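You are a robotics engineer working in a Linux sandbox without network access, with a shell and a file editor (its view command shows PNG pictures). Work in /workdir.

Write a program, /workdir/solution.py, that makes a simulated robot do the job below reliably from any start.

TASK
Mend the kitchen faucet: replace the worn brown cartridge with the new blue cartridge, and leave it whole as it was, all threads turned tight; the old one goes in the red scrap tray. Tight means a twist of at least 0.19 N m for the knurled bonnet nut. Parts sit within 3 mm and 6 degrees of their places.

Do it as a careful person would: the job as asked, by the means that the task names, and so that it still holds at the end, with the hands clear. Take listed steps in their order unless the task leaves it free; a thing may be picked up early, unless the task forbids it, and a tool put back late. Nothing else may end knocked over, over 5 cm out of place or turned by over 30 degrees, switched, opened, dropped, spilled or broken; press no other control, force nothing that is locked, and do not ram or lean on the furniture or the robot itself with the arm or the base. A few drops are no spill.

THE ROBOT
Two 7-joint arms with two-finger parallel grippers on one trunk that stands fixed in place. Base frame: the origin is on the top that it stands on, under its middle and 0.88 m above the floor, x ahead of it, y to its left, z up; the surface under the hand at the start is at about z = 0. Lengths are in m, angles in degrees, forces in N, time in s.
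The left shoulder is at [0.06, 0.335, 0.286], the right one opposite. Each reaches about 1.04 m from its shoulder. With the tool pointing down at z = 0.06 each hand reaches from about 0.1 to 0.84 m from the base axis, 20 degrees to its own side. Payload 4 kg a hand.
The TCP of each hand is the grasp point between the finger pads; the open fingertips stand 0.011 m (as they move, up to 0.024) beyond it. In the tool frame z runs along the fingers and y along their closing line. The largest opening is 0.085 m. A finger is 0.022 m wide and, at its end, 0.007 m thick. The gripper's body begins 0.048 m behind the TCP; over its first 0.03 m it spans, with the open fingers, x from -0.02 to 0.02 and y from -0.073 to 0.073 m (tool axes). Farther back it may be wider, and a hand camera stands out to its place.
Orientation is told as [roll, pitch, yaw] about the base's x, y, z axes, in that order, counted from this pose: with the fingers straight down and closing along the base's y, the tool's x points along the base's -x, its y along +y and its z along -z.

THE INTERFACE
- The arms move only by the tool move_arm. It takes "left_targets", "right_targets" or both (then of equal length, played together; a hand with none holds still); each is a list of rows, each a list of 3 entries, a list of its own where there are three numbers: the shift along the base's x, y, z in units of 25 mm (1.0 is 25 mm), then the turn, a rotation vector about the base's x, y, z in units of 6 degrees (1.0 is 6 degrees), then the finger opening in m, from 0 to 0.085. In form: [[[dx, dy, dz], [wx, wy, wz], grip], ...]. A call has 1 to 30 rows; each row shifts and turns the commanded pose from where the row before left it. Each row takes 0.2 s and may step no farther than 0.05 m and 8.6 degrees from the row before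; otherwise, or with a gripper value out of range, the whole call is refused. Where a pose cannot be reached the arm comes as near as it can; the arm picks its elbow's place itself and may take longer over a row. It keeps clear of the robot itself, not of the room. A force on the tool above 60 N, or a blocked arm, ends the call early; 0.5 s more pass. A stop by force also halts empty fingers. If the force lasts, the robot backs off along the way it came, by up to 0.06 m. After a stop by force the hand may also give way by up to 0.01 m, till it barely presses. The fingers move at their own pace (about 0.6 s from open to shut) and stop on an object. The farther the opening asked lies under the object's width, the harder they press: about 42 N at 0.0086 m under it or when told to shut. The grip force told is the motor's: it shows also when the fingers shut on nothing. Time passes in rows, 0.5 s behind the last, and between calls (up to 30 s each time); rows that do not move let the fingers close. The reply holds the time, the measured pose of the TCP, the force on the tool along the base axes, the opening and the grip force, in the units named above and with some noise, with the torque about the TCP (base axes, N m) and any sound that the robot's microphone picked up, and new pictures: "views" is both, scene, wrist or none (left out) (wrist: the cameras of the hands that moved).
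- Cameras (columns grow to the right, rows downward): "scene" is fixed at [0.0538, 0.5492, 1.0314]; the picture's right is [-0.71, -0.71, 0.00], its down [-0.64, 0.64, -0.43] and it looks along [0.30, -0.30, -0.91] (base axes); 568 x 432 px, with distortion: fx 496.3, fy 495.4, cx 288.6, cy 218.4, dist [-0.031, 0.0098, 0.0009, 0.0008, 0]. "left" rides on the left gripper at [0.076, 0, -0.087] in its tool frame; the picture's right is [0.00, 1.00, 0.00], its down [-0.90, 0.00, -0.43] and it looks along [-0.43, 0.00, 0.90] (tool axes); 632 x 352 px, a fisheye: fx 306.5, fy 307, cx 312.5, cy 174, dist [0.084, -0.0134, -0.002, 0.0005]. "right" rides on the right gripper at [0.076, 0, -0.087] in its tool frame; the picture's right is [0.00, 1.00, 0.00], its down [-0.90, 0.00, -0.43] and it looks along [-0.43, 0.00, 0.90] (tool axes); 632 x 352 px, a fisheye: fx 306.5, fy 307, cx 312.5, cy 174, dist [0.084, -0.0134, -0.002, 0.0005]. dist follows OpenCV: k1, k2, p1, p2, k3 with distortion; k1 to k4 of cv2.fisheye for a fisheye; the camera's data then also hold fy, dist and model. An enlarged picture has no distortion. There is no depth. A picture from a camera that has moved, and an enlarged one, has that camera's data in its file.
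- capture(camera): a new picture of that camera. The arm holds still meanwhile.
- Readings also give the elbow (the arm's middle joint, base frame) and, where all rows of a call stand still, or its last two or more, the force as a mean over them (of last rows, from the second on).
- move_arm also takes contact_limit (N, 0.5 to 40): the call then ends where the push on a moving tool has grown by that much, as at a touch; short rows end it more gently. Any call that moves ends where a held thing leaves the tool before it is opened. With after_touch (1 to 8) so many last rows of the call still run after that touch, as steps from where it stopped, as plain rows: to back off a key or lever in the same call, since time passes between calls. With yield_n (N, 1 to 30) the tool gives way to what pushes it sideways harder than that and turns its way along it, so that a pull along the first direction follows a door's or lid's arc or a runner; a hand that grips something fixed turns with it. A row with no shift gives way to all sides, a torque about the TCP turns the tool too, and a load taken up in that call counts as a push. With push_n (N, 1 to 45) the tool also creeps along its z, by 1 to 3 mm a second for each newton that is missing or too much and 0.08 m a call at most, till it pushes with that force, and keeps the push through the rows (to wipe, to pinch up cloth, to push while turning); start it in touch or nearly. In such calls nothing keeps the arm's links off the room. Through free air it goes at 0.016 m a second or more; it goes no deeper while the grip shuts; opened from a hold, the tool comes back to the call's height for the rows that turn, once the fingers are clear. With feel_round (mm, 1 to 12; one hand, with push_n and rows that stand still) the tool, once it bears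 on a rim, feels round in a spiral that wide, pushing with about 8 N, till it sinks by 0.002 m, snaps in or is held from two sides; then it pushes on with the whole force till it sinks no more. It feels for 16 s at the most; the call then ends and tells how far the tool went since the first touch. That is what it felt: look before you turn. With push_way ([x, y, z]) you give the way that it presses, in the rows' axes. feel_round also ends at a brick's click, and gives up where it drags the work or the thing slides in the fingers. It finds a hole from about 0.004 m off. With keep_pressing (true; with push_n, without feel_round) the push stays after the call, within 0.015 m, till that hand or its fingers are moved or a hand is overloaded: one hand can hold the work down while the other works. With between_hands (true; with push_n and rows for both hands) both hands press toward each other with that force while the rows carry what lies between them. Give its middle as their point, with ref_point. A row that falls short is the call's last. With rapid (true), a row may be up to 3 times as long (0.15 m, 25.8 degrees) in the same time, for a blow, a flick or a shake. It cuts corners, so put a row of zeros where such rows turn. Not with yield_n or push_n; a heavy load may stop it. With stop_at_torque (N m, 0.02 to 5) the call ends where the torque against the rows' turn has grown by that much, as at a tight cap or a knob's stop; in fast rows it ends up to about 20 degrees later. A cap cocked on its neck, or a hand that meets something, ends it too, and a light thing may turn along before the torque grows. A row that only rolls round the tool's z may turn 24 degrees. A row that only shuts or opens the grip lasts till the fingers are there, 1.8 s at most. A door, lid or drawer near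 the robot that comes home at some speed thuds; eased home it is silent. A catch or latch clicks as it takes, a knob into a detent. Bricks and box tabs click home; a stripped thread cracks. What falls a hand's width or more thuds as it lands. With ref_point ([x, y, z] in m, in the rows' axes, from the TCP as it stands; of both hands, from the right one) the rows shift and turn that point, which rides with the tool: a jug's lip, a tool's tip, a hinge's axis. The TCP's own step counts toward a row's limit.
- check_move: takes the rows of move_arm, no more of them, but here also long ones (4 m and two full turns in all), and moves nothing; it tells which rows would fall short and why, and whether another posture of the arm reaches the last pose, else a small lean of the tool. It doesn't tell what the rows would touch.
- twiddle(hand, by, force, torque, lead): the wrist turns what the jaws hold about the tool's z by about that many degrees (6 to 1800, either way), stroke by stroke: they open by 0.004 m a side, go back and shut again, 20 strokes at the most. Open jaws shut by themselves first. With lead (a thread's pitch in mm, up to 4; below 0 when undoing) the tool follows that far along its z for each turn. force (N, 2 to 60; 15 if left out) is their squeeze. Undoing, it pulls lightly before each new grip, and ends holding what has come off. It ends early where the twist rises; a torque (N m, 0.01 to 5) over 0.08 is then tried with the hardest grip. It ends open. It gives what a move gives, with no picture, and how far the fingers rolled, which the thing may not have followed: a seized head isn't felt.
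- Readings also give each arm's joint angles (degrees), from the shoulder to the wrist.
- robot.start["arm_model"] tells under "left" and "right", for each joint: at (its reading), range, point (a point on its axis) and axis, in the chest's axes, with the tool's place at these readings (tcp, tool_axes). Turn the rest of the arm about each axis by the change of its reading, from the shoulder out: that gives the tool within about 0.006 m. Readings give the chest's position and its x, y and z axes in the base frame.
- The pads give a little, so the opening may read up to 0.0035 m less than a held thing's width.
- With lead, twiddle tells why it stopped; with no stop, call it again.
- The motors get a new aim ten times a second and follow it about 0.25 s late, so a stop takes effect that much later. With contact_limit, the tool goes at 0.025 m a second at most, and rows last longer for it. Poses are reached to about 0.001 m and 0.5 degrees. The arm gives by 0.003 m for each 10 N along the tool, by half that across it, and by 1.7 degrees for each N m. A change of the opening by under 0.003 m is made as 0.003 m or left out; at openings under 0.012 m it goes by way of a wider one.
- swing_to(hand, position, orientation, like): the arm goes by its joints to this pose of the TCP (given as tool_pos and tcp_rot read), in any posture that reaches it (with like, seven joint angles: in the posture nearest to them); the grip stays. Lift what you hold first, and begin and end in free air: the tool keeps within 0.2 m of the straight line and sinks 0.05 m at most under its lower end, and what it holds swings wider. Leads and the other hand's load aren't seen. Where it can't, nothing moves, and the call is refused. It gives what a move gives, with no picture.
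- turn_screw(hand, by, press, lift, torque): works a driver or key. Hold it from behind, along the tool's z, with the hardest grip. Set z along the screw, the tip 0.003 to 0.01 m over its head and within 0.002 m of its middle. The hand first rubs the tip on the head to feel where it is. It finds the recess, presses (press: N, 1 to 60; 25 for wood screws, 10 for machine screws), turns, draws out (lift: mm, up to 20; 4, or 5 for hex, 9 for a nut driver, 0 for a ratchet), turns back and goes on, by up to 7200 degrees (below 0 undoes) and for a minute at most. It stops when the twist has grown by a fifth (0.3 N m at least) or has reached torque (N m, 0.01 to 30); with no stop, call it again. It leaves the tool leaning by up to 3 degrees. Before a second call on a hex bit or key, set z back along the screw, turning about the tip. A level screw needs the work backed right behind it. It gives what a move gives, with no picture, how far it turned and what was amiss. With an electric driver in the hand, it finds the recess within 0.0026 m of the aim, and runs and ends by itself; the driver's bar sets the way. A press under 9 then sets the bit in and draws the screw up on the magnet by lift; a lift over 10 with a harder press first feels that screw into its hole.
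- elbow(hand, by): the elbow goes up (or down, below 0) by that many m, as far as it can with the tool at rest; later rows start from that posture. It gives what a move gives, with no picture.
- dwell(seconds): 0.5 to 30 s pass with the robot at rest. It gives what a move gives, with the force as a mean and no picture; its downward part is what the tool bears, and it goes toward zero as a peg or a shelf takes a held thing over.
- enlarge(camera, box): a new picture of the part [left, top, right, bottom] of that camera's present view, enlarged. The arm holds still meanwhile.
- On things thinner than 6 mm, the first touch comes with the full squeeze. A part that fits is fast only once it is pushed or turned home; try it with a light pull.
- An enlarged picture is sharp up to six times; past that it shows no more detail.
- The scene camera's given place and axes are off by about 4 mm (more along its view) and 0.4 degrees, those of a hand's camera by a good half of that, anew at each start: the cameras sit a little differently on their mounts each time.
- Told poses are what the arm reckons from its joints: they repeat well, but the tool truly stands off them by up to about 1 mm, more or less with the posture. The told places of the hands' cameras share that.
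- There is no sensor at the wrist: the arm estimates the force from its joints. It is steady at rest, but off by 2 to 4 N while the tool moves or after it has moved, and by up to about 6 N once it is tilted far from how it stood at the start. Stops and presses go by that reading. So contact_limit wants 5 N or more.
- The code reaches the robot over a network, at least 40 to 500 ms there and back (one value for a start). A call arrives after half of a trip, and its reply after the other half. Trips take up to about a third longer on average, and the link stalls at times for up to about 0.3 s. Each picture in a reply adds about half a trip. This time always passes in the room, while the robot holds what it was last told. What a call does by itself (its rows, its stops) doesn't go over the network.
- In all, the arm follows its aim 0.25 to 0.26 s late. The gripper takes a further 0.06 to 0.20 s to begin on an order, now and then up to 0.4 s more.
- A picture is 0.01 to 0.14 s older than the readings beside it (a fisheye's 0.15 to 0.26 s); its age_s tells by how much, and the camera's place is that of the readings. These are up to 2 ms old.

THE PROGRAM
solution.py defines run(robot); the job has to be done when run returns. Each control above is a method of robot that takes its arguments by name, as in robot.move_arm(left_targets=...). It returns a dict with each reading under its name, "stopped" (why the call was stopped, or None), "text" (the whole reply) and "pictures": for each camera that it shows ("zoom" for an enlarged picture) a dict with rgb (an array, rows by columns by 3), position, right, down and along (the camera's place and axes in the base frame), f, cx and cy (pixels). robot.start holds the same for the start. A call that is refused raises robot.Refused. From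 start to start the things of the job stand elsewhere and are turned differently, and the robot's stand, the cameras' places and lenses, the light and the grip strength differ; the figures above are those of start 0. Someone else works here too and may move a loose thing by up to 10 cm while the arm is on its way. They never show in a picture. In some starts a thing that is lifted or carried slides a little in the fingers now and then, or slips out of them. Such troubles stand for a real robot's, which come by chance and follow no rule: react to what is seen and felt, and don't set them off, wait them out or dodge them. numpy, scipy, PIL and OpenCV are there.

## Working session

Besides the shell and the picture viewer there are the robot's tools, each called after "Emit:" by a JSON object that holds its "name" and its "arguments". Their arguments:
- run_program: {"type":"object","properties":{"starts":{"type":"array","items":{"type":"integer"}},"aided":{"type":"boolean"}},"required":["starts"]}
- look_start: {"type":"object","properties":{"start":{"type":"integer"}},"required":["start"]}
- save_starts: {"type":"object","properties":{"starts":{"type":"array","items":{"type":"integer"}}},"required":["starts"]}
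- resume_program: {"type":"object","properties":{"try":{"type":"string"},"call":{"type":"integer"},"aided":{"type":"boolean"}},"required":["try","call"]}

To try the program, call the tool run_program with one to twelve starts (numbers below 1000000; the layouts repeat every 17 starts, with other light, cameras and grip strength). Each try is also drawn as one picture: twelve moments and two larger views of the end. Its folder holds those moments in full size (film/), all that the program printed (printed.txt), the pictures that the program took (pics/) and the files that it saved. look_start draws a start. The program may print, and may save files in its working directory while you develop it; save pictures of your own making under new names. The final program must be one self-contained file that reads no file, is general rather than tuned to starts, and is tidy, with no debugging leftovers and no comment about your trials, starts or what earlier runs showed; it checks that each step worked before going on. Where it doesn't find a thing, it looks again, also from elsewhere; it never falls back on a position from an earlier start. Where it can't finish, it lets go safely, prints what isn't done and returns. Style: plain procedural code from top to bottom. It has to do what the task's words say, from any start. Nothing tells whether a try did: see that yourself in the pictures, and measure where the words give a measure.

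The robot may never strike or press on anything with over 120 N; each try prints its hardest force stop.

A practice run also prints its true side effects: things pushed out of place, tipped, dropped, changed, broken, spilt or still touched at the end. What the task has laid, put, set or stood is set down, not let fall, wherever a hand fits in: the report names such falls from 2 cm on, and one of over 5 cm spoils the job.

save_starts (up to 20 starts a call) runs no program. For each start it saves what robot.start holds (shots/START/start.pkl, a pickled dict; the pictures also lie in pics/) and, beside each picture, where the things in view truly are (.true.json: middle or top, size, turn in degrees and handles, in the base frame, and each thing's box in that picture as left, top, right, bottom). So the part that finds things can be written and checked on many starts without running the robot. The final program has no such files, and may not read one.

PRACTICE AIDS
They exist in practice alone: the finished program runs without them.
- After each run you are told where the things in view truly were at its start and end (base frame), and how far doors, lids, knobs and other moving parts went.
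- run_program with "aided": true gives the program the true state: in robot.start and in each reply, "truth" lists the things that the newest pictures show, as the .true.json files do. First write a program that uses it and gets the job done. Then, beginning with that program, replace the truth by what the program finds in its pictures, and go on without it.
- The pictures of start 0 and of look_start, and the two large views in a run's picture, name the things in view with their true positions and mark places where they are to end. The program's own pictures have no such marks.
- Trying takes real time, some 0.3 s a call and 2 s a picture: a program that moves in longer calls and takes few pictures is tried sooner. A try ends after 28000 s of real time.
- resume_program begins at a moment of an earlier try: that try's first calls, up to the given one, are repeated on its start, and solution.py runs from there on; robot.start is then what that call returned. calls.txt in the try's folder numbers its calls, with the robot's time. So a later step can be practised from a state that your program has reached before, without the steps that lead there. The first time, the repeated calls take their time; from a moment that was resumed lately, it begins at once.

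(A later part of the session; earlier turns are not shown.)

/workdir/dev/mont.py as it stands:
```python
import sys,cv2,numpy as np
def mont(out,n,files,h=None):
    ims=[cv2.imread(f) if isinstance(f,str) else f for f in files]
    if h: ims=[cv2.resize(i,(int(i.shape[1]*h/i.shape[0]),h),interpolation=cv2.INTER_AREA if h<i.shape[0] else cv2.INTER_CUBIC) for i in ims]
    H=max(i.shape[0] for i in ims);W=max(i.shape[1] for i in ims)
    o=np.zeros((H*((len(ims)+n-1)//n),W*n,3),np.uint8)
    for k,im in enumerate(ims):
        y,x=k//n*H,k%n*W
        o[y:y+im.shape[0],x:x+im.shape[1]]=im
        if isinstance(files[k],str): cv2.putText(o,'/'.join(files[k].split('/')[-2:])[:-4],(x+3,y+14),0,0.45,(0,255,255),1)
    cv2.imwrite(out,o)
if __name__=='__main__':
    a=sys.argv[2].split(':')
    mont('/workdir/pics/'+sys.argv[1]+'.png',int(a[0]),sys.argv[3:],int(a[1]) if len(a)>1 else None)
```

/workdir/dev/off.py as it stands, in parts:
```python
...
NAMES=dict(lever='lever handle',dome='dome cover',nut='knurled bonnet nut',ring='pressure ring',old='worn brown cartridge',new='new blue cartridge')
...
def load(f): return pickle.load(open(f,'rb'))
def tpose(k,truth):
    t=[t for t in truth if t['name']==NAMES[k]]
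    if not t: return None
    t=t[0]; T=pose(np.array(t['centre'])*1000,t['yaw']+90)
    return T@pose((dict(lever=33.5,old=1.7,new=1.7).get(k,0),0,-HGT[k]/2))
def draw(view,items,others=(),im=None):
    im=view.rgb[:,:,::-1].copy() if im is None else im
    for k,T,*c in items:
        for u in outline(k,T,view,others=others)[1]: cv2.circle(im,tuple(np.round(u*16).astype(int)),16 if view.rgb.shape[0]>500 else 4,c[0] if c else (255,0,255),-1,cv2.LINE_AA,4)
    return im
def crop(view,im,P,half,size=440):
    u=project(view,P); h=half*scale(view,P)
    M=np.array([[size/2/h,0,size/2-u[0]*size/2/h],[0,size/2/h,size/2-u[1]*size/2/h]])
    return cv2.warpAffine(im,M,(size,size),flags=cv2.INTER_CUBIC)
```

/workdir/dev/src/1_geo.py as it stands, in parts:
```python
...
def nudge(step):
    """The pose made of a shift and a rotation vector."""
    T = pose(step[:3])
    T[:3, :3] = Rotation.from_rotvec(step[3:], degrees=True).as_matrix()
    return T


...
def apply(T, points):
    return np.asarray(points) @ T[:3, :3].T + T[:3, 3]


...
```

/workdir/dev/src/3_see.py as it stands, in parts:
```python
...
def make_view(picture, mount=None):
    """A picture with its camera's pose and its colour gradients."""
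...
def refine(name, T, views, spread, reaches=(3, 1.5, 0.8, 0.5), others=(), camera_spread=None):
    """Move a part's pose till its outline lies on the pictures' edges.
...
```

View /workdir/pics/a.png

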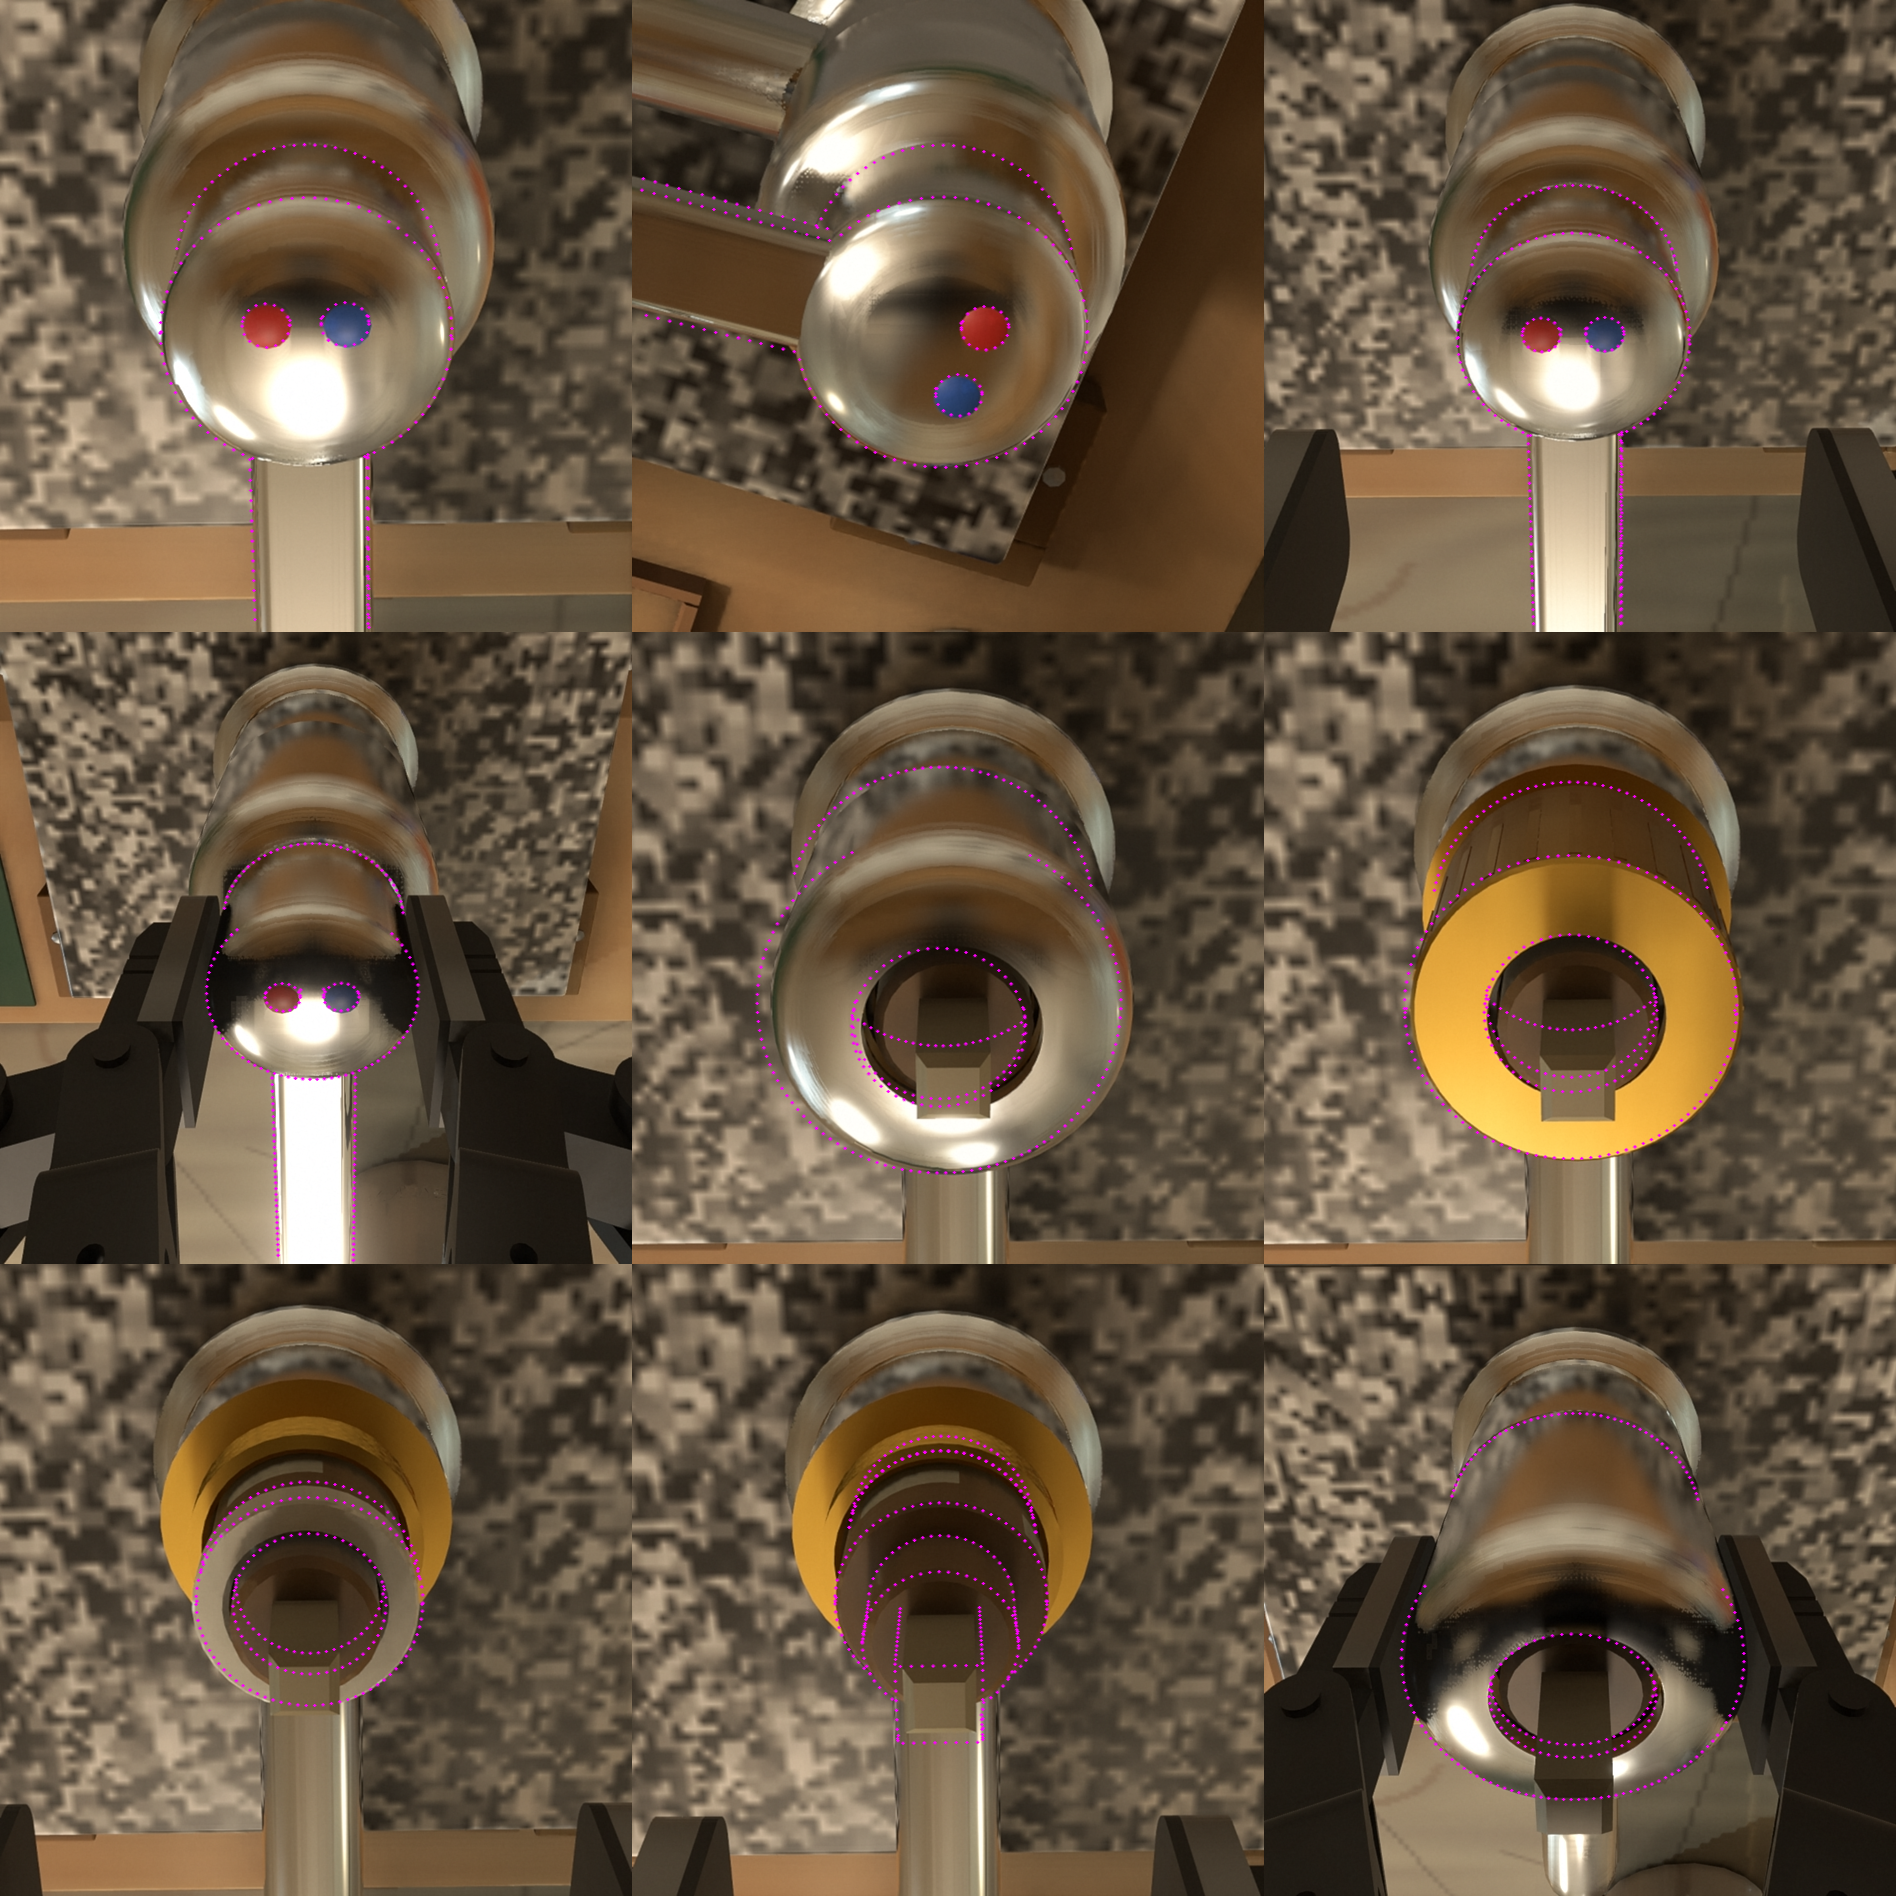

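```bash
cd /workdir/dev; cat > t2.py <<'EOF'
exec(open('/workdir/dev/off.py').read())
R='/workdir/runs/009_start2/'
S.mount=nudge([1.19,-1.78,-2.34,-.16,.11,.06])
def grp(*ns):
    D=[load(glob.glob(R+'%03d*.pkl'%n)[0]) for n in ns]; return D,[make_view(d['pic'],S.mount) for d in D]
ims=[]
for k,ns in (('lever',(1,2)),('new',(3,4))):
    D,V=grp(*ns); T=tpose(k,D[0]['truth']); T[2,3]=17 if k=='lever' else 15
    T=refine(k,T,V,[2,2,0,0,0,2],reaches=(3,2,1,.5))
    for v in V:
        im=draw(v,[(k,T)]); ims.append(crop(v,im,apply(T,(-30 if k=='lever' else 0,0,PARTS[k].height/2)),62 if k=='lever' else 45,900))
mont('/workdir/pics/a.png',2,ims)
for n in (7,12,17): print([t for t in grp(n)[0][0]['truth'] if t['name'] in NAMES.values()])
EOF
python3 t2.py
```

```text
[{'name': 'new blue cartridge', 'centre': [0.403, 0.186, 0.053], 'size': [0.035, 0.038, 0.076], 'yaw': 49.0, 'tilt': 0, 'foot_top_z': [0.015, 0.091]}, {'name': 'pressure ring', 'centre': [0.307, 0.636, 0.021], 'size': [0.037, 0.037, 0.008], 'yaw': -96.0, 'tilt': 0, 'foot_top_z': [0.017, 0.025]}, {'name': 'dome cover', 'centre': [0.427, 0.531, 0.042], 'size': [0.056, 0.056, 0.049], 'yaw': -97.0, 'tilt': 0, 'foot_top_z': [0.017, 0.066]}, {'name': 'knurled bonnet nut', 'centre': [0.306, 0.556, 0.042], 'size': [0.05, 0.05, 0.042], 'yaw': 173.0, 'tilt': 90, 'foot_top_z': [0.014, 0.07]}, {'name': 'lever handle', 'centre': [0.405, 0.634, 0.035], 'size': [0.038, 0.105, 0.035], 'yaw': -96.0, 'tilt': 0, 'foot_top_z': [0.017, 0.052]}, {'name': 'worn brown cartridge', 'centre': [0.316, 0.062, 0.057], 'size': [0.035, 0.038, 0.076], 'yaw': -96.0, 'tilt': 0, 'foot_top_z': [0.019, 0.095]}]
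[{'name': 'new blue cartridge', 'centre': [0.403, 0.186, 0.053], 'size': [0.035, 0.038, 0.076], 'yaw': 49.0, 'tilt': 0, 'foot_top_z': [0.015, 0.091]}, {'name': 'pressure ring', 'centre': [0.307, 0.636, 0.021], 'size': [0.037, 0.037, 0.008], 'yaw': -96.0, 'tilt': 0, 'foot_top_z': [0.017, 0.025]}, {'name': 'dome cover', 'centre': [0.431, 0.541, 0.045], 'size': [0.056, 0.056, 0.049], 'yaw': -7.0, 'tilt': 90, 'foot_top_z': [0.014, 0.076]}, {'name': 'knurled bonnet nut', 'centre': [0.306, 0.556, 0.042], 'size': [0.05, 0.05, 0.042], 'yaw': 173.0, 'tilt': 90, 'foot_top_z': [0.014, 0.07]}, {'name': 'lever handle', 'centre': [0.405, 0.634, 0.035], 'size': [0.038, 0.105, 0.035], 'yaw': -96.0, 'tilt': 0, 'foot_top_z': [0.017, 0.052]}, {'name': 'worn brown cartridge', 'centre': [0.316, 0.062, 0.057], 'size': [0.035, 0.038, 0.076], 'yaw': -96.0, 'tilt': 0, 'foot_top_z': [0.019, 0.095]}]
[{'name': 'new blue cartridge', 'centre': [0.403, 0.186, 0.053], 'size': [0.035, 0.038, 0.076], 'yaw': 49.0, 'tilt': 0, 'foot_top_z': [0.015, 0.091]}, {'name': 'pressure ring', 'centre': [0.307, 0.636, 0.021], 'size': [0.037, 0.037, 0.008], 'yaw': -96.0, 'tilt': 0, 'foot_top_z': [0.017, 0.025]}, {'name': 'dome cover', 'centre': [0.431, 0.541, 0.045], 'size': [0.056, 0.056, 0.049], 'yaw': -7.0, 'tilt': 90, 'foot_top_z': [0.014, 0.076]}, {'name': 'knurled bonnet nut', 'centre': [0.306, 0.556, 0.042], 'size': [0.05, 0.05, 0.042], 'yaw': 173.0, 'tilt': 90, 'foot_top_z': [0.014, 0.07]}, {'name': 'lever handle', 'centre': [0.372, 0.681, 0.031], 'size': [0.038, 0.105, 0.035], 'yaw': 92.0, 'tilt': 176, 'foot_top_z': [0.01, 0.052]}, {'name': 'worn brown cartridge', 'centre': [0.316, 0.062, 0.057], 'size': [0.035, 0.038, 0.076], 'yaw': -96.0, 'tilt': 0, 'foot_top_z': [0.019, 0.095]}]
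```

View /workdir/pics/a.png

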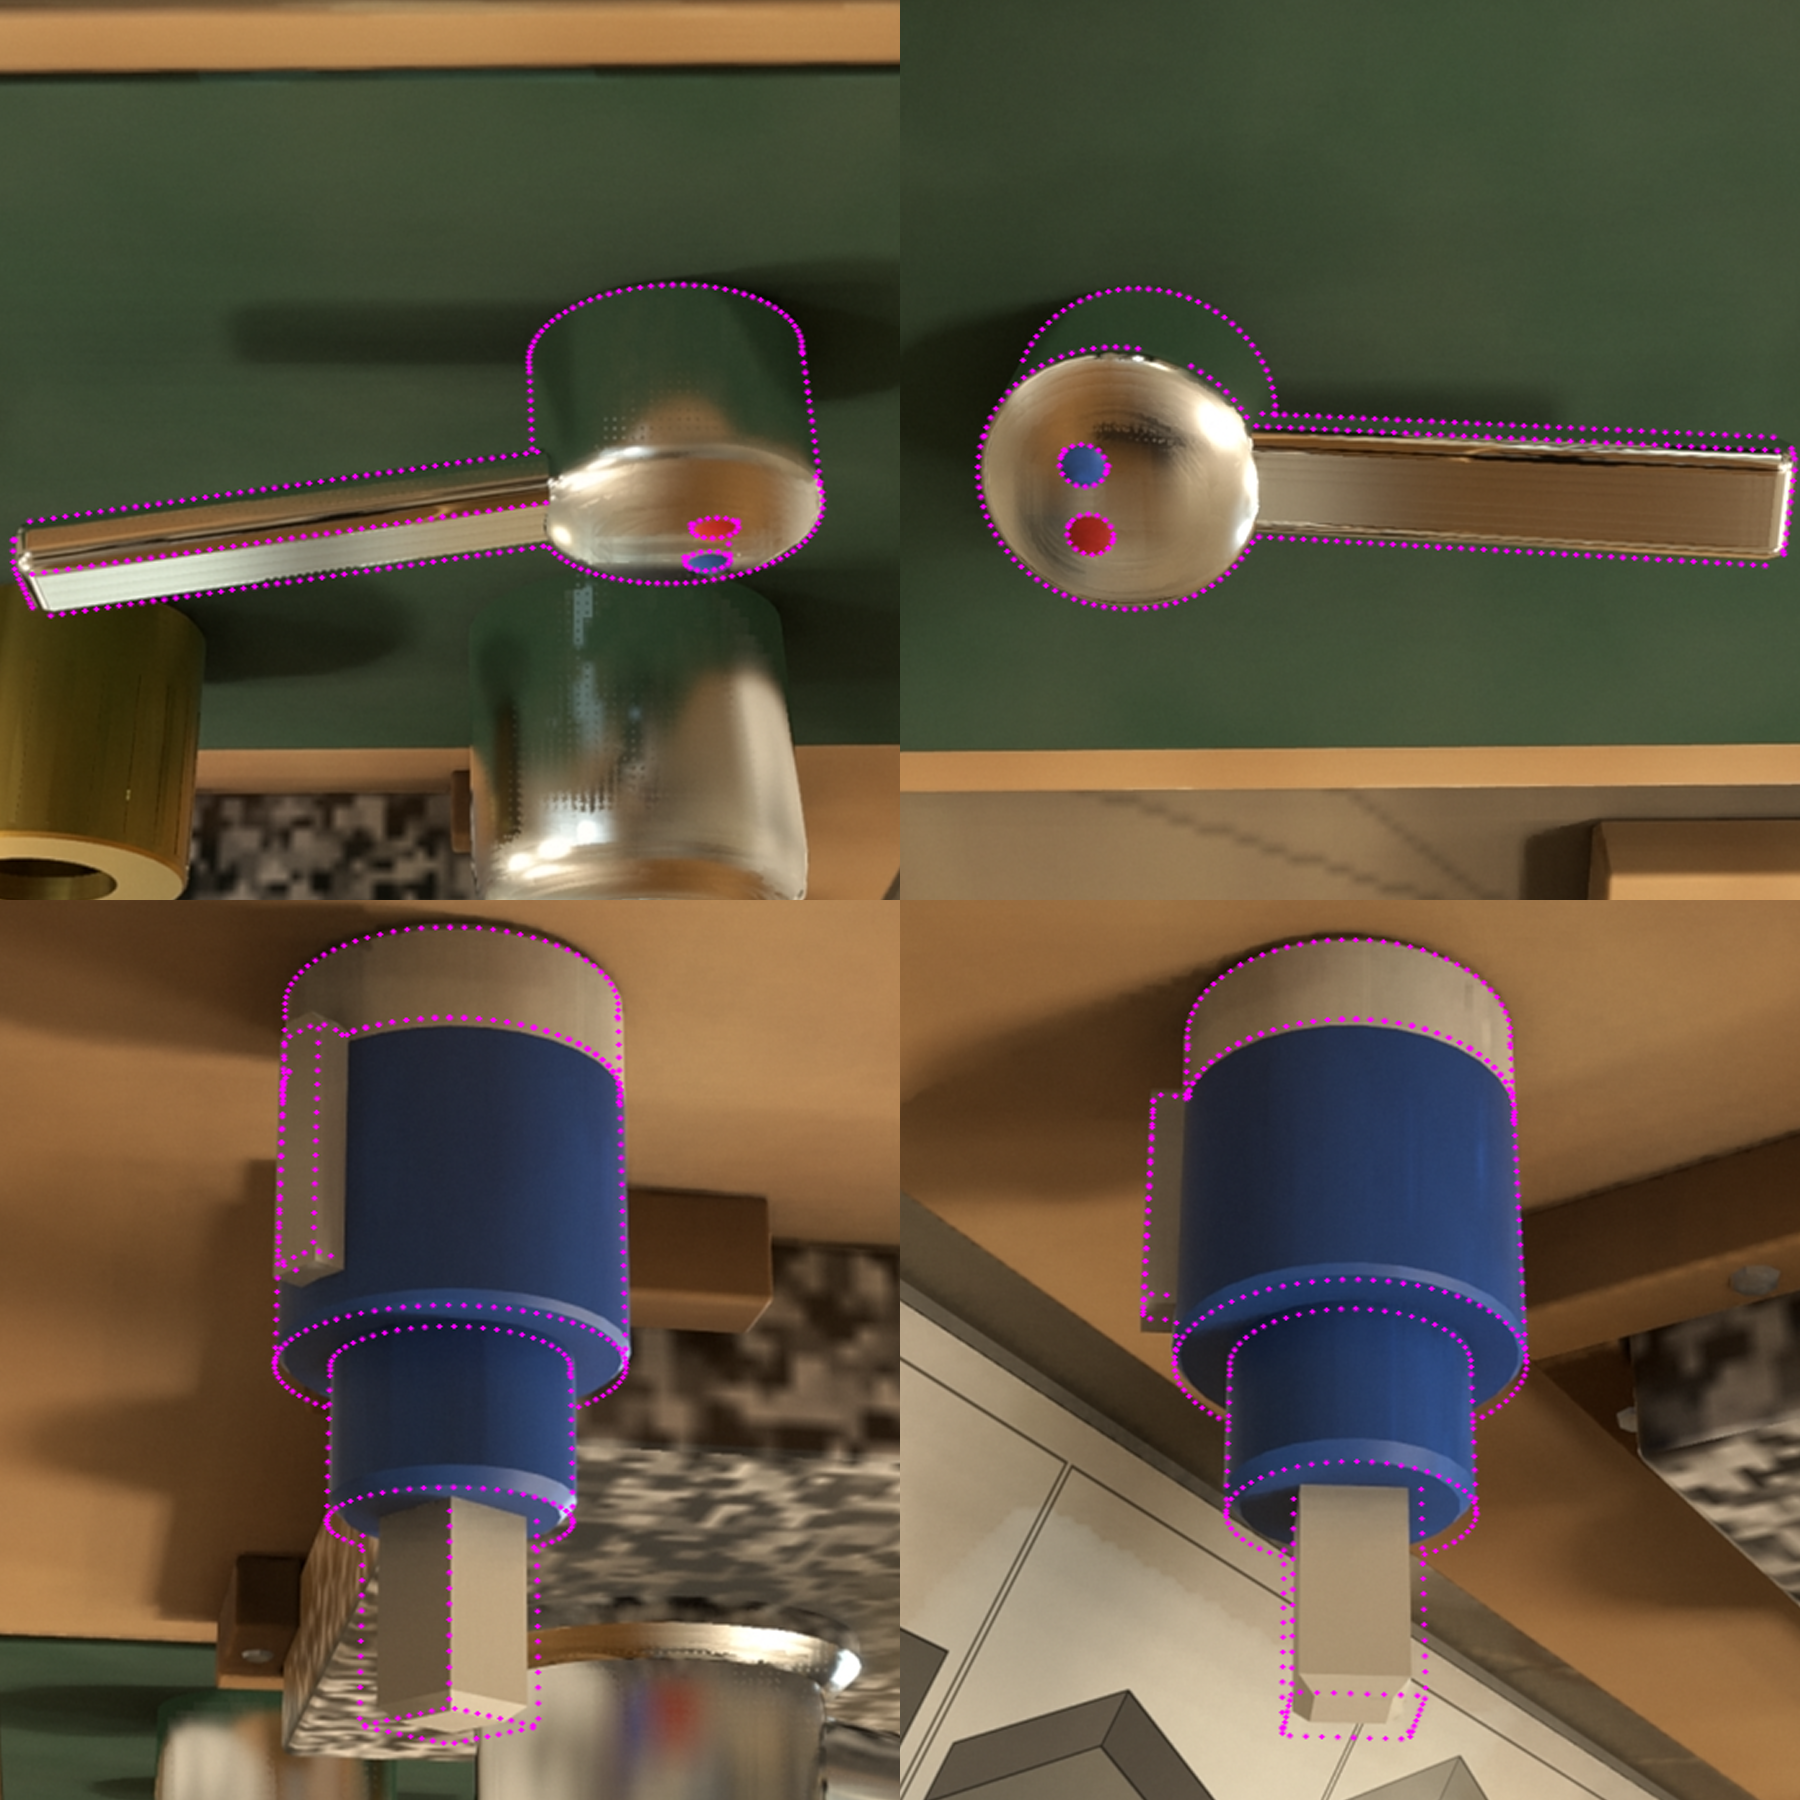

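```bash
cd /workdir/dev; python3 - <<'EOF'
import pickle,numpy as np
s=pickle.load(open('/workdir/shots/0/start.pkl','rb'))
print(s.keys())
for h in ('left','right'):
    m=s['arm_model'][h]
    print(m if not isinstance(m,dict) else {k:v for k,v in m.items()})
EOF
grep -h -E "^(above|grip|tw|set|in |up |LOST|parked|cal)" ../runs/008_start7/log.txt ../runs/008_start4/log.txt | sed -E 's/ F \[[^]]*\]//' | cut -c1-230; grep -h -A1 "LOST" ../runs/00[78]*/log.txt ../runs/007*/printed.txt | cut -c1-260 | head -40
```

```text
dict_keys(['stopped', 'text', 'clock', 'left_tool_pos', 'left_tcp_rot', 'left_contact_force', 'left_moment', 'left_width', 'left_grip_force', 'left_joint angles', 'left_elbow', 'right_tool_pos', 'right_tcp_rot', 'right_contact_force', 'right_moment', 'right_width', 'right_grip_force', 'right_joint angles', 'right_elbow', 'chest position', 'chest axes', 'pictures', 'arm_model'])
{'at': [-4.13, 6.34, 27.94, 81.2, -2.98, 93.17, -148.22], 'range': [[-175.0, 175.0], [-126.0, 126.0], [-175.0, 175.0], [2.0, 145.0], [-175.0, 175.0], [-117.0, 117.0], [-175.0, 175.0]], 'point': [[0.06, 0.33, -0.1283], [0.0596, 0.3354, 0.0], [0.0823, 0.3434, 0.2091], [0.1089, 0.3397, 0.4179], [0.2892, 0.4438, 0.4292], [0.3792, 0.4993, 0.4351], [0.3794, 0.4992, 0.2676]], 'axis': [[0.0, 0.0, -1.0], [-0.0721, 0.9974, 0.0], [0.1101, 0.008, 0.9939], [-0.5282, 0.8476, 0.0517], [0.8489, 0.5256, 0.0557], [-0.5264, 0.8502, -0.0002], [0.0005, 0.0001, -1.0]], 'slides': [False, False, False, False, False, False, False], 'tcp': [0.3794, 0.4992, 0.1256], 'tool_axes': [[-1.0, 0.0002, -0.0005], [0.0002, 1.0, 0.0001], [0.0005, 0.0001, -1.0]]}
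{'at': [46.67, 20.87, -0.36, 65.9, 0.04, 93.16, 133.01], 'range': [[-175.0, 175.0], [-126.0, 126.0], [-175.0, 175.0], [2.0, 145.0], [-175.0, 175.0], [-117.0, 117.0], [-175.0, 175.0]], 'point': [[0.06, -0.33, -0.1283], [0.0639, -0.3337, 0.0], [0.12, -0.2836, 0.1966], [0.1667, -0.2247, 0.3932], [0.304, -0.0682, 0.405], [0.376, 0.0093, 0.411], [0.3758, 0.0098, 0.2435]], 'axis': [[0.0, 0.0, 1.0], [-0.7274, 0.6862, 0.0], [-0.2444, -0.2591, -0.9344], [-0.7314, 0.6819, 0.0022], [-0.6809, -0.7302, -0.0565], [-0.7314, 0.6819, 0.0016], [0.0003, -0.002, 1.0]], 'slides': [False, False, False, False, False, False, False], 'tcp': [0.3758, 0.0101, 0.1015], 'tool_axes': [[-1.0, -0.0002, 0.0003], [-0.0002, 1.0, 0.002], [-0.0003, 0.002, -1.0]]}
parked t 3.5 p [0.3001, -0.5003, 0.4201] r [-0.1, -0.1, -83.8] M [-0.12, 0.1, -0.03] w 0.0853 g 0.1 j [13.0, -5.3, 43.7, 89.5, 3.8, 94.4, 127.1] stop None
above t 9.2 p [0.2429, 0.3821, 0.2601] r [-0.5, -0.1, -177.9] M [-0.11, -0.2, -0.01] w 0.0853 g 0.0 j [83.0, -42.8, 48.6, 128.2, 31.0, 84.7, -48.8] stop None
cal t 13.1 p [0.2624, 0.3824, 0.2489] r [0.3, 0.0, 72.1] M [-0.29, -0.2, -0.02] w 0.0853 g 0.1 j [99.3, -54.0, 49.6, 127.7, 37.9, 93.3, 45.8] stop None
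cal t 15.8 p [0.263, 0.3827, 0.2502] r [0.1, 0.3, -178.0] M [-0.14, -0.2, -0.1] w 0.0853 g 0.0 j [56.7, -22.4, 51.4, 127.8, 18.7, 67.5, -16.8] stop None
cal t 18.7 p [0.262, 0.382, 0.2501] r [-0.1, 0.1, -68.2] M [-0.06, -0.19, 0.01] w 0.0853 g 0.1 j [-17.5, -9.8, -2.3, 126.3, -0.3, 63.6, -96.4] stop None
grip lever t 27.0 p [0.2641, 0.3825, 0.1659] r [0.4, 0.3, -178.1] M [0.0, -0.15, -0.01] w 0.0381 g 51.5 j [71.6, -13.0, 78.2, 139.4, 17.8, 44.4, -8.5] stop None
up lever t 29.7 p [0.2638, 0.3836, 0.1923] r [0.1, 0.0, -178.1] M [-0.1, -0.18, -0.19] w 0.0381 g 51.4 j [63.8, -16.4, 66.0, 135.8, 18.9, 52.5, -12.3] stop None
set lever t 36.4 p [0.2924, 0.6741, 0.045] r [0.2, 0.1, -178.1] M [-0.12, -0.2, 0.09] w 0.0381 g 51.6 j [84.5, -52.5, 121.8, 113.2, 59.4, 51.4, 2.5] stop stopped in row 7 (left hand): the force on the tool changed by as much as wa
grip dome t 49.1 p [0.2635, 0.3829, 0.1233] r [0.2, -0.2, -178.0] M [-0.17, -0.22, -0.07] w 0.0561 g 51.5 j [103.1, -14.1, 113.0, 143.9, 23.9, 33.0, -11.8] stop None
up dome t 51.7 p [0.2638, 0.3831, 0.2014] r [0.3, -0.2, -178.0] M [-0.25, 0.04, -0.05] w 0.0561 g 51.5 j [58.6, -15.4, 61.7, 134.4, 16.4, 54.4, -9.6] stop None
set dome t 58.0 p [0.2964, 0.5743, 0.0532] r [-0.1, -0.2, -178.1] M [-0.3, -0.23, 0.02] w 0.0561 g 51.6 j [94.6, -41.7, 128.0, 127.0, 56.4, 39.3, -9.6] stop stopped in row 8 (left hand): the force on the tool changed by as much as
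tw t 130.6 p [0.2629, 0.383, 0.127] r [-0.1, -0.7, 101.4] M [-0.14, -0.31, -0.1] w 0.0744 g 0.2 j [40.7, 69.5, 125.9, 143.8, -49.6, 91.6, -170.7] stop None
tw t 218.8 p [0.2637, 0.3856, 0.133] r [-0.8, -0.1, 74.2] M [-0.26, -0.12, 0.09] w 0.0741 g 0.1 j [43.7, 61.2, 121.3, 143.5, -49.6, 83.6, -148.6] stop None
up nut t 221.4 p [0.2634, 0.3859, 0.2083] r [-0.7, -0.2, 74.3] M [-0.23, -0.25, 0.06] w 0.0499 g 51.1 j [48.8, 56.4, 132.7, 134.0, -38.5, 91.4, -155.1] stop None
set nut t 232.4 p [0.196, 0.5714, 0.0598] r [0.0, 0.2, -178.0] M [-0.14, -0.08, 0.06] w 0.0499 g 50.7 j [98.9, -26.2, 160.3, 137.4, 25.9, 19.5, 36.8] stop stopped in row 5 (left hand): the force on the tool changed by as much as w
grip ring t 241.4 p [0.2636, 0.3828, 0.1426] r [0.3, 0.1, -178.1] M [-0.05, -0.32, 0.06] w 0.0369 g 51.5 j [59.0, 7.8, 83.6, 142.1, -13.2, 37.7, 33.1] stop None
up ring t 244.1 p [0.2634, 0.3834, 0.1895] r [0.3, 0.1, -178.1] M [-0.11, -0.41, -0.2] w 0.0369 g 51.7 j [91.0, 13.5, 122.7, 136.3, -14.8, 52.1, 39.8] stop None
set ring t 252.5 p [0.1636, 0.6598, 0.0408] r [0.3, -0.1, -178.1] M [0.12, -0.19, 0.02] w 0.0369 g 51.5 j [86.9, -34.6, 157.4, 125.6, 30.7, 25.4, 44.0] stop stopped in row 7 (left hand): the force on the tool changed by as much as
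grip old t 263.8 p [0.2631, 0.3828, 0.1457] r [0.3, -0.2, -178.0] M [-0.16, -0.05, -0.05] w 0.0239 g 51.7 j [63.9, 13.0, 93.2, 141.7, -20.1, 41.2, 42.9] stop None
up old t 266.5 p [0.2626, 0.3833, 0.1805] r [0.2, -0.2, -178.0] M [-0.09, -0.24, -0.05] w 0.0239 g 52.1 j [82.0, 15.8, 115.6, 137.4, -18.4, 51.3, 44.2] stop None
set old t 273.9 p [0.2636, 0.0938, 0.0856] r [0.0, 0.3, -178.0] M [-0.17, -0.03, -0.02] w 0.0239 g 51.6 j [102.7, 54.6, 88.6, 130.9, -62.5, 66.6, 20.0] stop stopped in row 7 (left hand): the force on the tool changed by as much as
grip new t 289.7 p [0.1668, 0.1847, 0.1511] r [-0.2, -0.3, -177.8] M [-0.18, -0.36, -0.05] w 0.0 g 39.6 j [127.8, 41.2, 119.6, 144.9, -39.0, 64.9, 16.3] stop None
LOST new t 290.7 p [0.1663, 0.1851, 0.1783] r [-0.2, -0.2, -177.9] M [-0.13, -0.23, -0.08] w 0.0 g 39.3 j [132.0, 41.5, 126.5, 141.3, -34.2, 70.4, 13.5] stop None
LOSTAT {'name': 'new blue cartridge', 'centre': [0.166, 0.186, 0.053], 'size': [0.035, 0.038, 0.076], 'yaw': 178.0, 'tilt': 0, 'foot_top_z': [0.015, 0.091]}
parked t 3.9 p [0.3006, 0.5, 0.4195] r [0.1, -0.2, 81.9] M [-0.29, -0.11, 0.15] w 0.0853 g 0.1 j [20.9, -6.3, 49.9, 89.7, 5.1, 94.3, 127.3] stop None
above t 10.5 p [0.3584, -0.176, 0.2592] r [-0.1, 0.0, -168.9] M [0.12, -0.45, -0.14] w 0.0853 g 0.0 j [-31.4, 24.5, -79.5, 106.8, 25.6, 70.4, -45.1] stop None
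cal t 13.5 p [0.3783, -0.1741, 0.2499] r [0.3, 0.3, 81.2] M [0.37, -0.27, -0.13] w 0.0853 g 0.1 j [19.1, 10.7, -8.1, 105.9, 1.8, 63.9, -126.7] stop None
cal t 16.4 p [0.3777, -0.1727, 0.2499] r [0.3, -0.1, -169.3] M [0.49, -0.39, -0.16] w 0.0853 g 0.1 j [-27.0, 27.4, -75.8, 104.8, 28.4, 70.7, -46.7] stop None
cal t 19.3 p [0.378, -0.1728, 0.2499] r [-0.1, -0.2, -59.2] M [0.38, -0.14, -0.25] w 0.0853 g 0.0 j [-25.6, 52.4, -103.6, 104.9, 50.5, 91.5, 36.4] stop None
grip lever t 28.2 p [0.3773, -0.1729, 0.1649] r [0.1, 0.0, -168.8] M [0.1, -0.39, 0.03] w 0.038 g 39.3 j [7.9, 18.9, -23.2, 115.1, 10.1, 47.8, -25.6] stop None
up lever t 30.8 p [0.3775, -0.1732, 0.1918] r [0.1, 0.1, -168.8] M [0.26, -0.02, -0.11] w 0.038 g 39.7 j [6.9, 16.2, -23.8, 112.6, 8.3, 52.8, -23.7] stop None
set lever t 37.7 p [0.3622, 0.1196, 0.044] r [-0.3, 0.0, -168.9] M [0.1, -0.21, -0.01] w 0.038 g 39.6 j [44.8, 49.7, -19.3, 84.9, 19.4, 48.4, -59.5] stop stopped in row 7 (right hand): the force on the tool changed by as much as w
grip dome t 49.5 p [0.3779, -0.1731, 0.1236] r [-0.4, 0.1, -168.8] M [0.02, -0.01, -0.04] w 0.056 g 40.1 j [10.7, 23.2, -19.6, 118.7, 11.4, 39.6, -26.4] stop None
up dome t 52.2 p [0.3773, -0.1731, 0.2018] r [-0.4, 0.1, -168.8] M [0.16, -0.55, -0.18] w 0.056 g 40.1 j [8.0, 15.0, -21.9, 111.7, 6.4, 54.3, -21.7] stop None
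set dome t 58.5 p [0.3813, 0.0219, 0.0538] r [-0.4, 0.0, -169.3] M [0.32, -0.3, -0.12] w 0.056 g 39.7 j [35.8, 42.4, -17.7, 99.0, 17.7, 41.1, -51.9] stop stopped in row 7 (right hand): the force on the tool changed by as much as w
tw t 129.2 p [0.3783, -0.172, 0.1282] r [-0.6, -0.3, 70.8] M [0.04, -0.38, -0.17] w 0.0744 g 0.1 j [-21.6, 46.2, -76.4, 117.6, 53.5, 61.7, 169.6] stop None
tw t 201.7 p [0.3779, -0.1733, 0.1303] r [-0.1, -0.6, 70.9] M [0.33, -0.52, -0.11] w 0.0744 g 0.0 j [-22.9, 48.6, -79.6, 117.5, 54.9, 64.3, 168.3] stop None
up nut t 204.4 p [0.378, -0.1733, 0.2062] r [-0.1, -0.6, 70.9] M [0.26, 0.13, -0.04] w 0.05 g 39.2 j [-26.7, 51.2, -96.3, 110.5, 51.7, 81.4, 167.6] stop None
set nut t 214.1 p [0.2831, 0.0015, 0.0554] r [-0.2, 0.1, -168.9] M [0.0, -0.24, -0.18] w 0.05 g 39.8 j [84.0, 39.2, 40.8, 115.9, -40.5, 39.6, -5.8] stop stopped in row 6 (right hand): the force on the tool changed by as much as wa
grip ring t 224.3 p [0.3775, -0.1729, 0.1441] r [0.4, 0.1, -168.8] M [0.2, -0.26, -0.23] w 0.0369 g 39.7 j [65.5, 25.2, 52.4, 118.8, -26.3, 48.2, 13.5] stop None
up ring t 226.9 p [0.3775, -0.1735, 0.19] r [0.4, 0.1, -168.8] M [0.4, -0.3, -0.34] w 0.0369 g 39.4 j [70.3, 20.3, 57.2, 114.8, -20.2, 55.5, 8.1] stop None
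set ring t 233.7 p [0.2368, 0.0843, 0.0423] r [-0.1, 0.1, -169.4] M [0.31, -0.15, -0.14] w 0.0369 g 39.6 j [92.9, 45.1, 40.3, 106.3, -41.1, 44.1, -19.4] stop stopped in row 7 (right hand): the force on the tool changed by as much 
grip old t 242.9 p [0.3785, -0.173, 0.1456] r [-0.1, -0.1, -168.8] M [0.35, -0.04, 0.02] w 0.024 g 39.9 j [64.9, 25.1, 52.3, 118.5, -26.6, 48.8, 14.1] stop None
up old t 245.6 p [0.3778, -0.1724, 0.181] r [-0.1, -0.1, -168.8] M [0.22, 0.28, -0.11] w 0.024 g 39.6 j [68.1, 21.0, 55.0, 115.4, -21.4, 54.2, 9.2] stop None
set old t 251.9 p [0.4225, -0.4609, 0.0857] r [0.1, 0.2, -169.4] M [0.27, 0.07, -0.03] w 0.024 g 39.6 j [11.7, 34.9, 45.2, 117.3, -36.8, 42.6, 67.2] stop stopped in row 7 (right hand): the force on the tool changed by as much as w
grip new t 265.2 p [0.441, -0.3147, 0.0813] r [-0.2, 0.1, -169.2] M [0.72, -0.31, -0.32] w 0.0236 g 39.6 j [32.4, 34.6, 43.2, 118.0, -36.4, 41.4, 45.1] stop None
in new t 276.9 p [0.3787, -0.1734, 0.1452] r [0.3, -0.1, 17.8] M [0.16, -0.39, -0.16] w 0.0236 g 39.8 j [78.9, 61.3, 102.2, 119.1, -59.5, 86.1, -119.9] stop stopped in row 8 (right hand): the force on the tool changed by as much a
grip ring t 293.1 p [0.238, 0.0841, 0.0422] r [0.0, -0.3, -169.0] M [0.14, -0.43, -0.27] w 0.0369 g 39.3 j [55.0, 41.6, -17.1, 104.3, 18.4, 37.0, -71.9] stop None
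in ring t 301.4 p [0.3784, -0.1722, 0.1438] r [0.3, 0.0, -168.9] M [0.74, 0.06, -0.19] w 0.0369 g 39.4 j [13.0, 20.7, -17.2, 116.8, 9.1, 43.8, -24.7] stop stopped in row 10 (right hand): the force on the tool changed by as much as
grip nut t 312.4 p [0.2832, 0.002, 0.0506] r [-0.2, -0.1, -169.0] M [0.47, -0.13, -0.3] w 0.05 g 40.0 j [44.0, 36.4, -16.6, 114.2, 18.3, 31.9, -62.2] stop None
in nut t 323.4 p [0.3788, -0.1726, 0.1276] r [-0.2, -0.1, -169.0] M [0.48, -0.42, -0.14] w 0.05 g 40.0 j [12.9, 22.6, -16.9, 118.1, 9.5, 40.6, -24.7] stop stopped in row 15 (right hand): the force on the tool changed by as much as
tw t 390.4 p [0.3786, -0.1731, 0.1228] r [0.6, -0.2, -19.1] M [0.34, -0.31, -0.1] w 0.0744 g 0.1 j [74.8, 38.2, 72.8, 121.1, -46.3, 55.7, -175.1] stop None
tw t 417.7 p [0.3784, -0.1732, 0.1224] r [0.2, -0.7, 64.5] M [0.44, -0.29, -0.21] w 0.0752 g 0.0 j [60.0, 26.5, 46.4, 120.6, -28.8, 43.9, -110.8] stop the twist at the wrist rose to the torque asked for
grip dome t 432.2 p [0.3812, 0.022, 0.0541] r [-0.3, 0.3, -168.8] M [0.25, -0.4, -0.1] w 0.056 g 39.0 j [27.5, 45.4, -31.8, 98.9, 32.2, 44.6, -63.7] stop None
in dome t 443.3 p [0.3766, -0.1728, 0.124] r [0.2, -0.1, -169.2] M [0.17, -0.15, -0.04] w 0.056 g 39.5 j [-1.8, 26.9, -37.6, 118.0, 24.1, 42.9, -40.2] stop stopped in row 17 (right hand): the force on the tool changed by as much a
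grip lever t 456.6 p [0.3641, 0.1201, 0.0451] r [0.0, -0.1, -170.2] M [0.22, -0.17, -0.26] w 0.038 g 40.0 j [38.3, 52.8, -31.9, 83.9, 31.9, 52.5, -69.9] stop None
in lever t 466.0 p [0.3782, -0.1729, 0.1781] r [0.2, -0.4, -169.0] M [0.19, -0.34, 0.06] w 0.038 g 39.7 j [-6.8, 21.8, -43.1, 112.8, 18.6, 52.8, -34.8] stop stopped in row 6 (right hand): the force on the tool changed by as much a
LOST lever t 36.8 p [0.3502, 0.6235, 0.1914] r [0.2, -0.1, 179.2] F [0.7, 0.4, 0.0] M [0.07, -0.04, -0.09] w 0.0 g 32.9 j [86.0, -41.9, 103.9, 104.3, 43.3, 70.4, 5.4] stop stopped in row 9 (left hand): the held thing left the tool; the commanded pose is now th
     ["left joints allow a turn about the tool's z of: [200.0, -220.0]", 'heard: thud', 'stopped in row 9 (left hand): the held thing left the tool; the commanded pose is now the measured one']
--
LOSTAT {'name': 'lever handle', 'centre': [0.435, 0.621, 0.028], 'size': [0.038, 0.105, 0.035], 'yaw': -54.0, 'tilt': 180, 'foot_top_z': [0.01, 0.045]}
--
LOST lever t 512.4 p [0.3641, 0.674, 0.1272] r [0.0, 0.2, 179.1] F [0.3, -2.2, -0.9] M [0.19, -0.07, 0.07] w 0.0 g 37.1 j [93.9, -44.3, 122.5, 100.7, 42.8, 59.7, 13.7] stop stopped in row 5 (left hand): the held thing left the tool; the commanded pose is now t
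     ["left joints allow a turn about the tool's z of: [180.0, -220.0]", 'stopped in row 5 (left hand): the held thing left the tool; the commanded pose is now the measured one']
--
LOSTAT {'name': 'lever handle', 'centre': [0.337, 0.666, 0.035], 'size': [0.038, 0.105, 0.035], 'yaw': -79.0, 'tilt': 0, 'foot_top_z': [0.017, 0.052]}
--
LOST lever t 429.6 p [0.1832, 0.8285, 0.1657] r [-0.1, 0.0, -164.6] F [0.0, -1.3, -0.8] M [0.09, -0.02, -0.23] w 0.002 g 2.5 j [-45.1, 43.8, 55.9, 86.4, -37.6, 69.9, 91.3] stop stopped in row 7 (left hand): the held thing left the tool; the commanded pose is n
     ["left joints allow a turn about the tool's z of: [160.0, -290.0]", 'stopped in row 7 (left hand): the held thing left the tool; the commanded pose is now the measured one']
--
LOSTAT {'name': 'lever handle', 'centre': [0.216, 0.743, 0.032], 'size': [0.038, 0.105, 0.035], 'yaw': 82.0, 'tilt': 90, 'foot_top_z': [0.006, 0.057]}
--
LOST new t 290.7 p [0.1663, 0.1851, 0.1783] r [-0.2, -0.2, -177.9] F [-1.3, -0.6, -1.0] M [-0.13, -0.23, -0.08] w 0.0 g 39.3 j [132.0, 41.5, 126.5, 141.3, -34.2, 70.4, 13.5] stop None
     ["left joints allow a turn about the tool's z of: [200.0, -10.0]"]
--
LOSTAT {'name': 'new blue cartridge', 'centre': [0.166, 0.186, 0.053], 'size': [0.035, 0.038, 0.076], 'yaw': 178.0, 'tilt': 0, 'foot_top_z': [0.015, 0.091]}
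--
LOST dome t 57.8 p [0.4896, 0.4365, 0.2013] r [0.1, 0.1, 167.1] F [1.2, -1.2, -0.2] M [-0.2, -0.1, -0.07] w 0.0 g 31.2 j [-20.5, 24.5, -8.9, 96.2, 4.1, 59.6, 23.3] stop stopped in row 5 (left hand): the held thing left the tool; the commanded pose is now the m
     ["left joints allow a turn about the tool's z of: [210.0, -260.0]", 'heard: thud', 'stopped in row 5 (left hand): the held thing left the tool; the commanded pose is now the measured one']
--
LOSTAT {'name': 'dome cover', 'centre': [0.505, 0.478, 0.045], 'size': [0.056, 0.056, 0.049], 'yaw': -14.0, 'tilt': 90, 'foot_top_z': [0.011, 0.08]}
```

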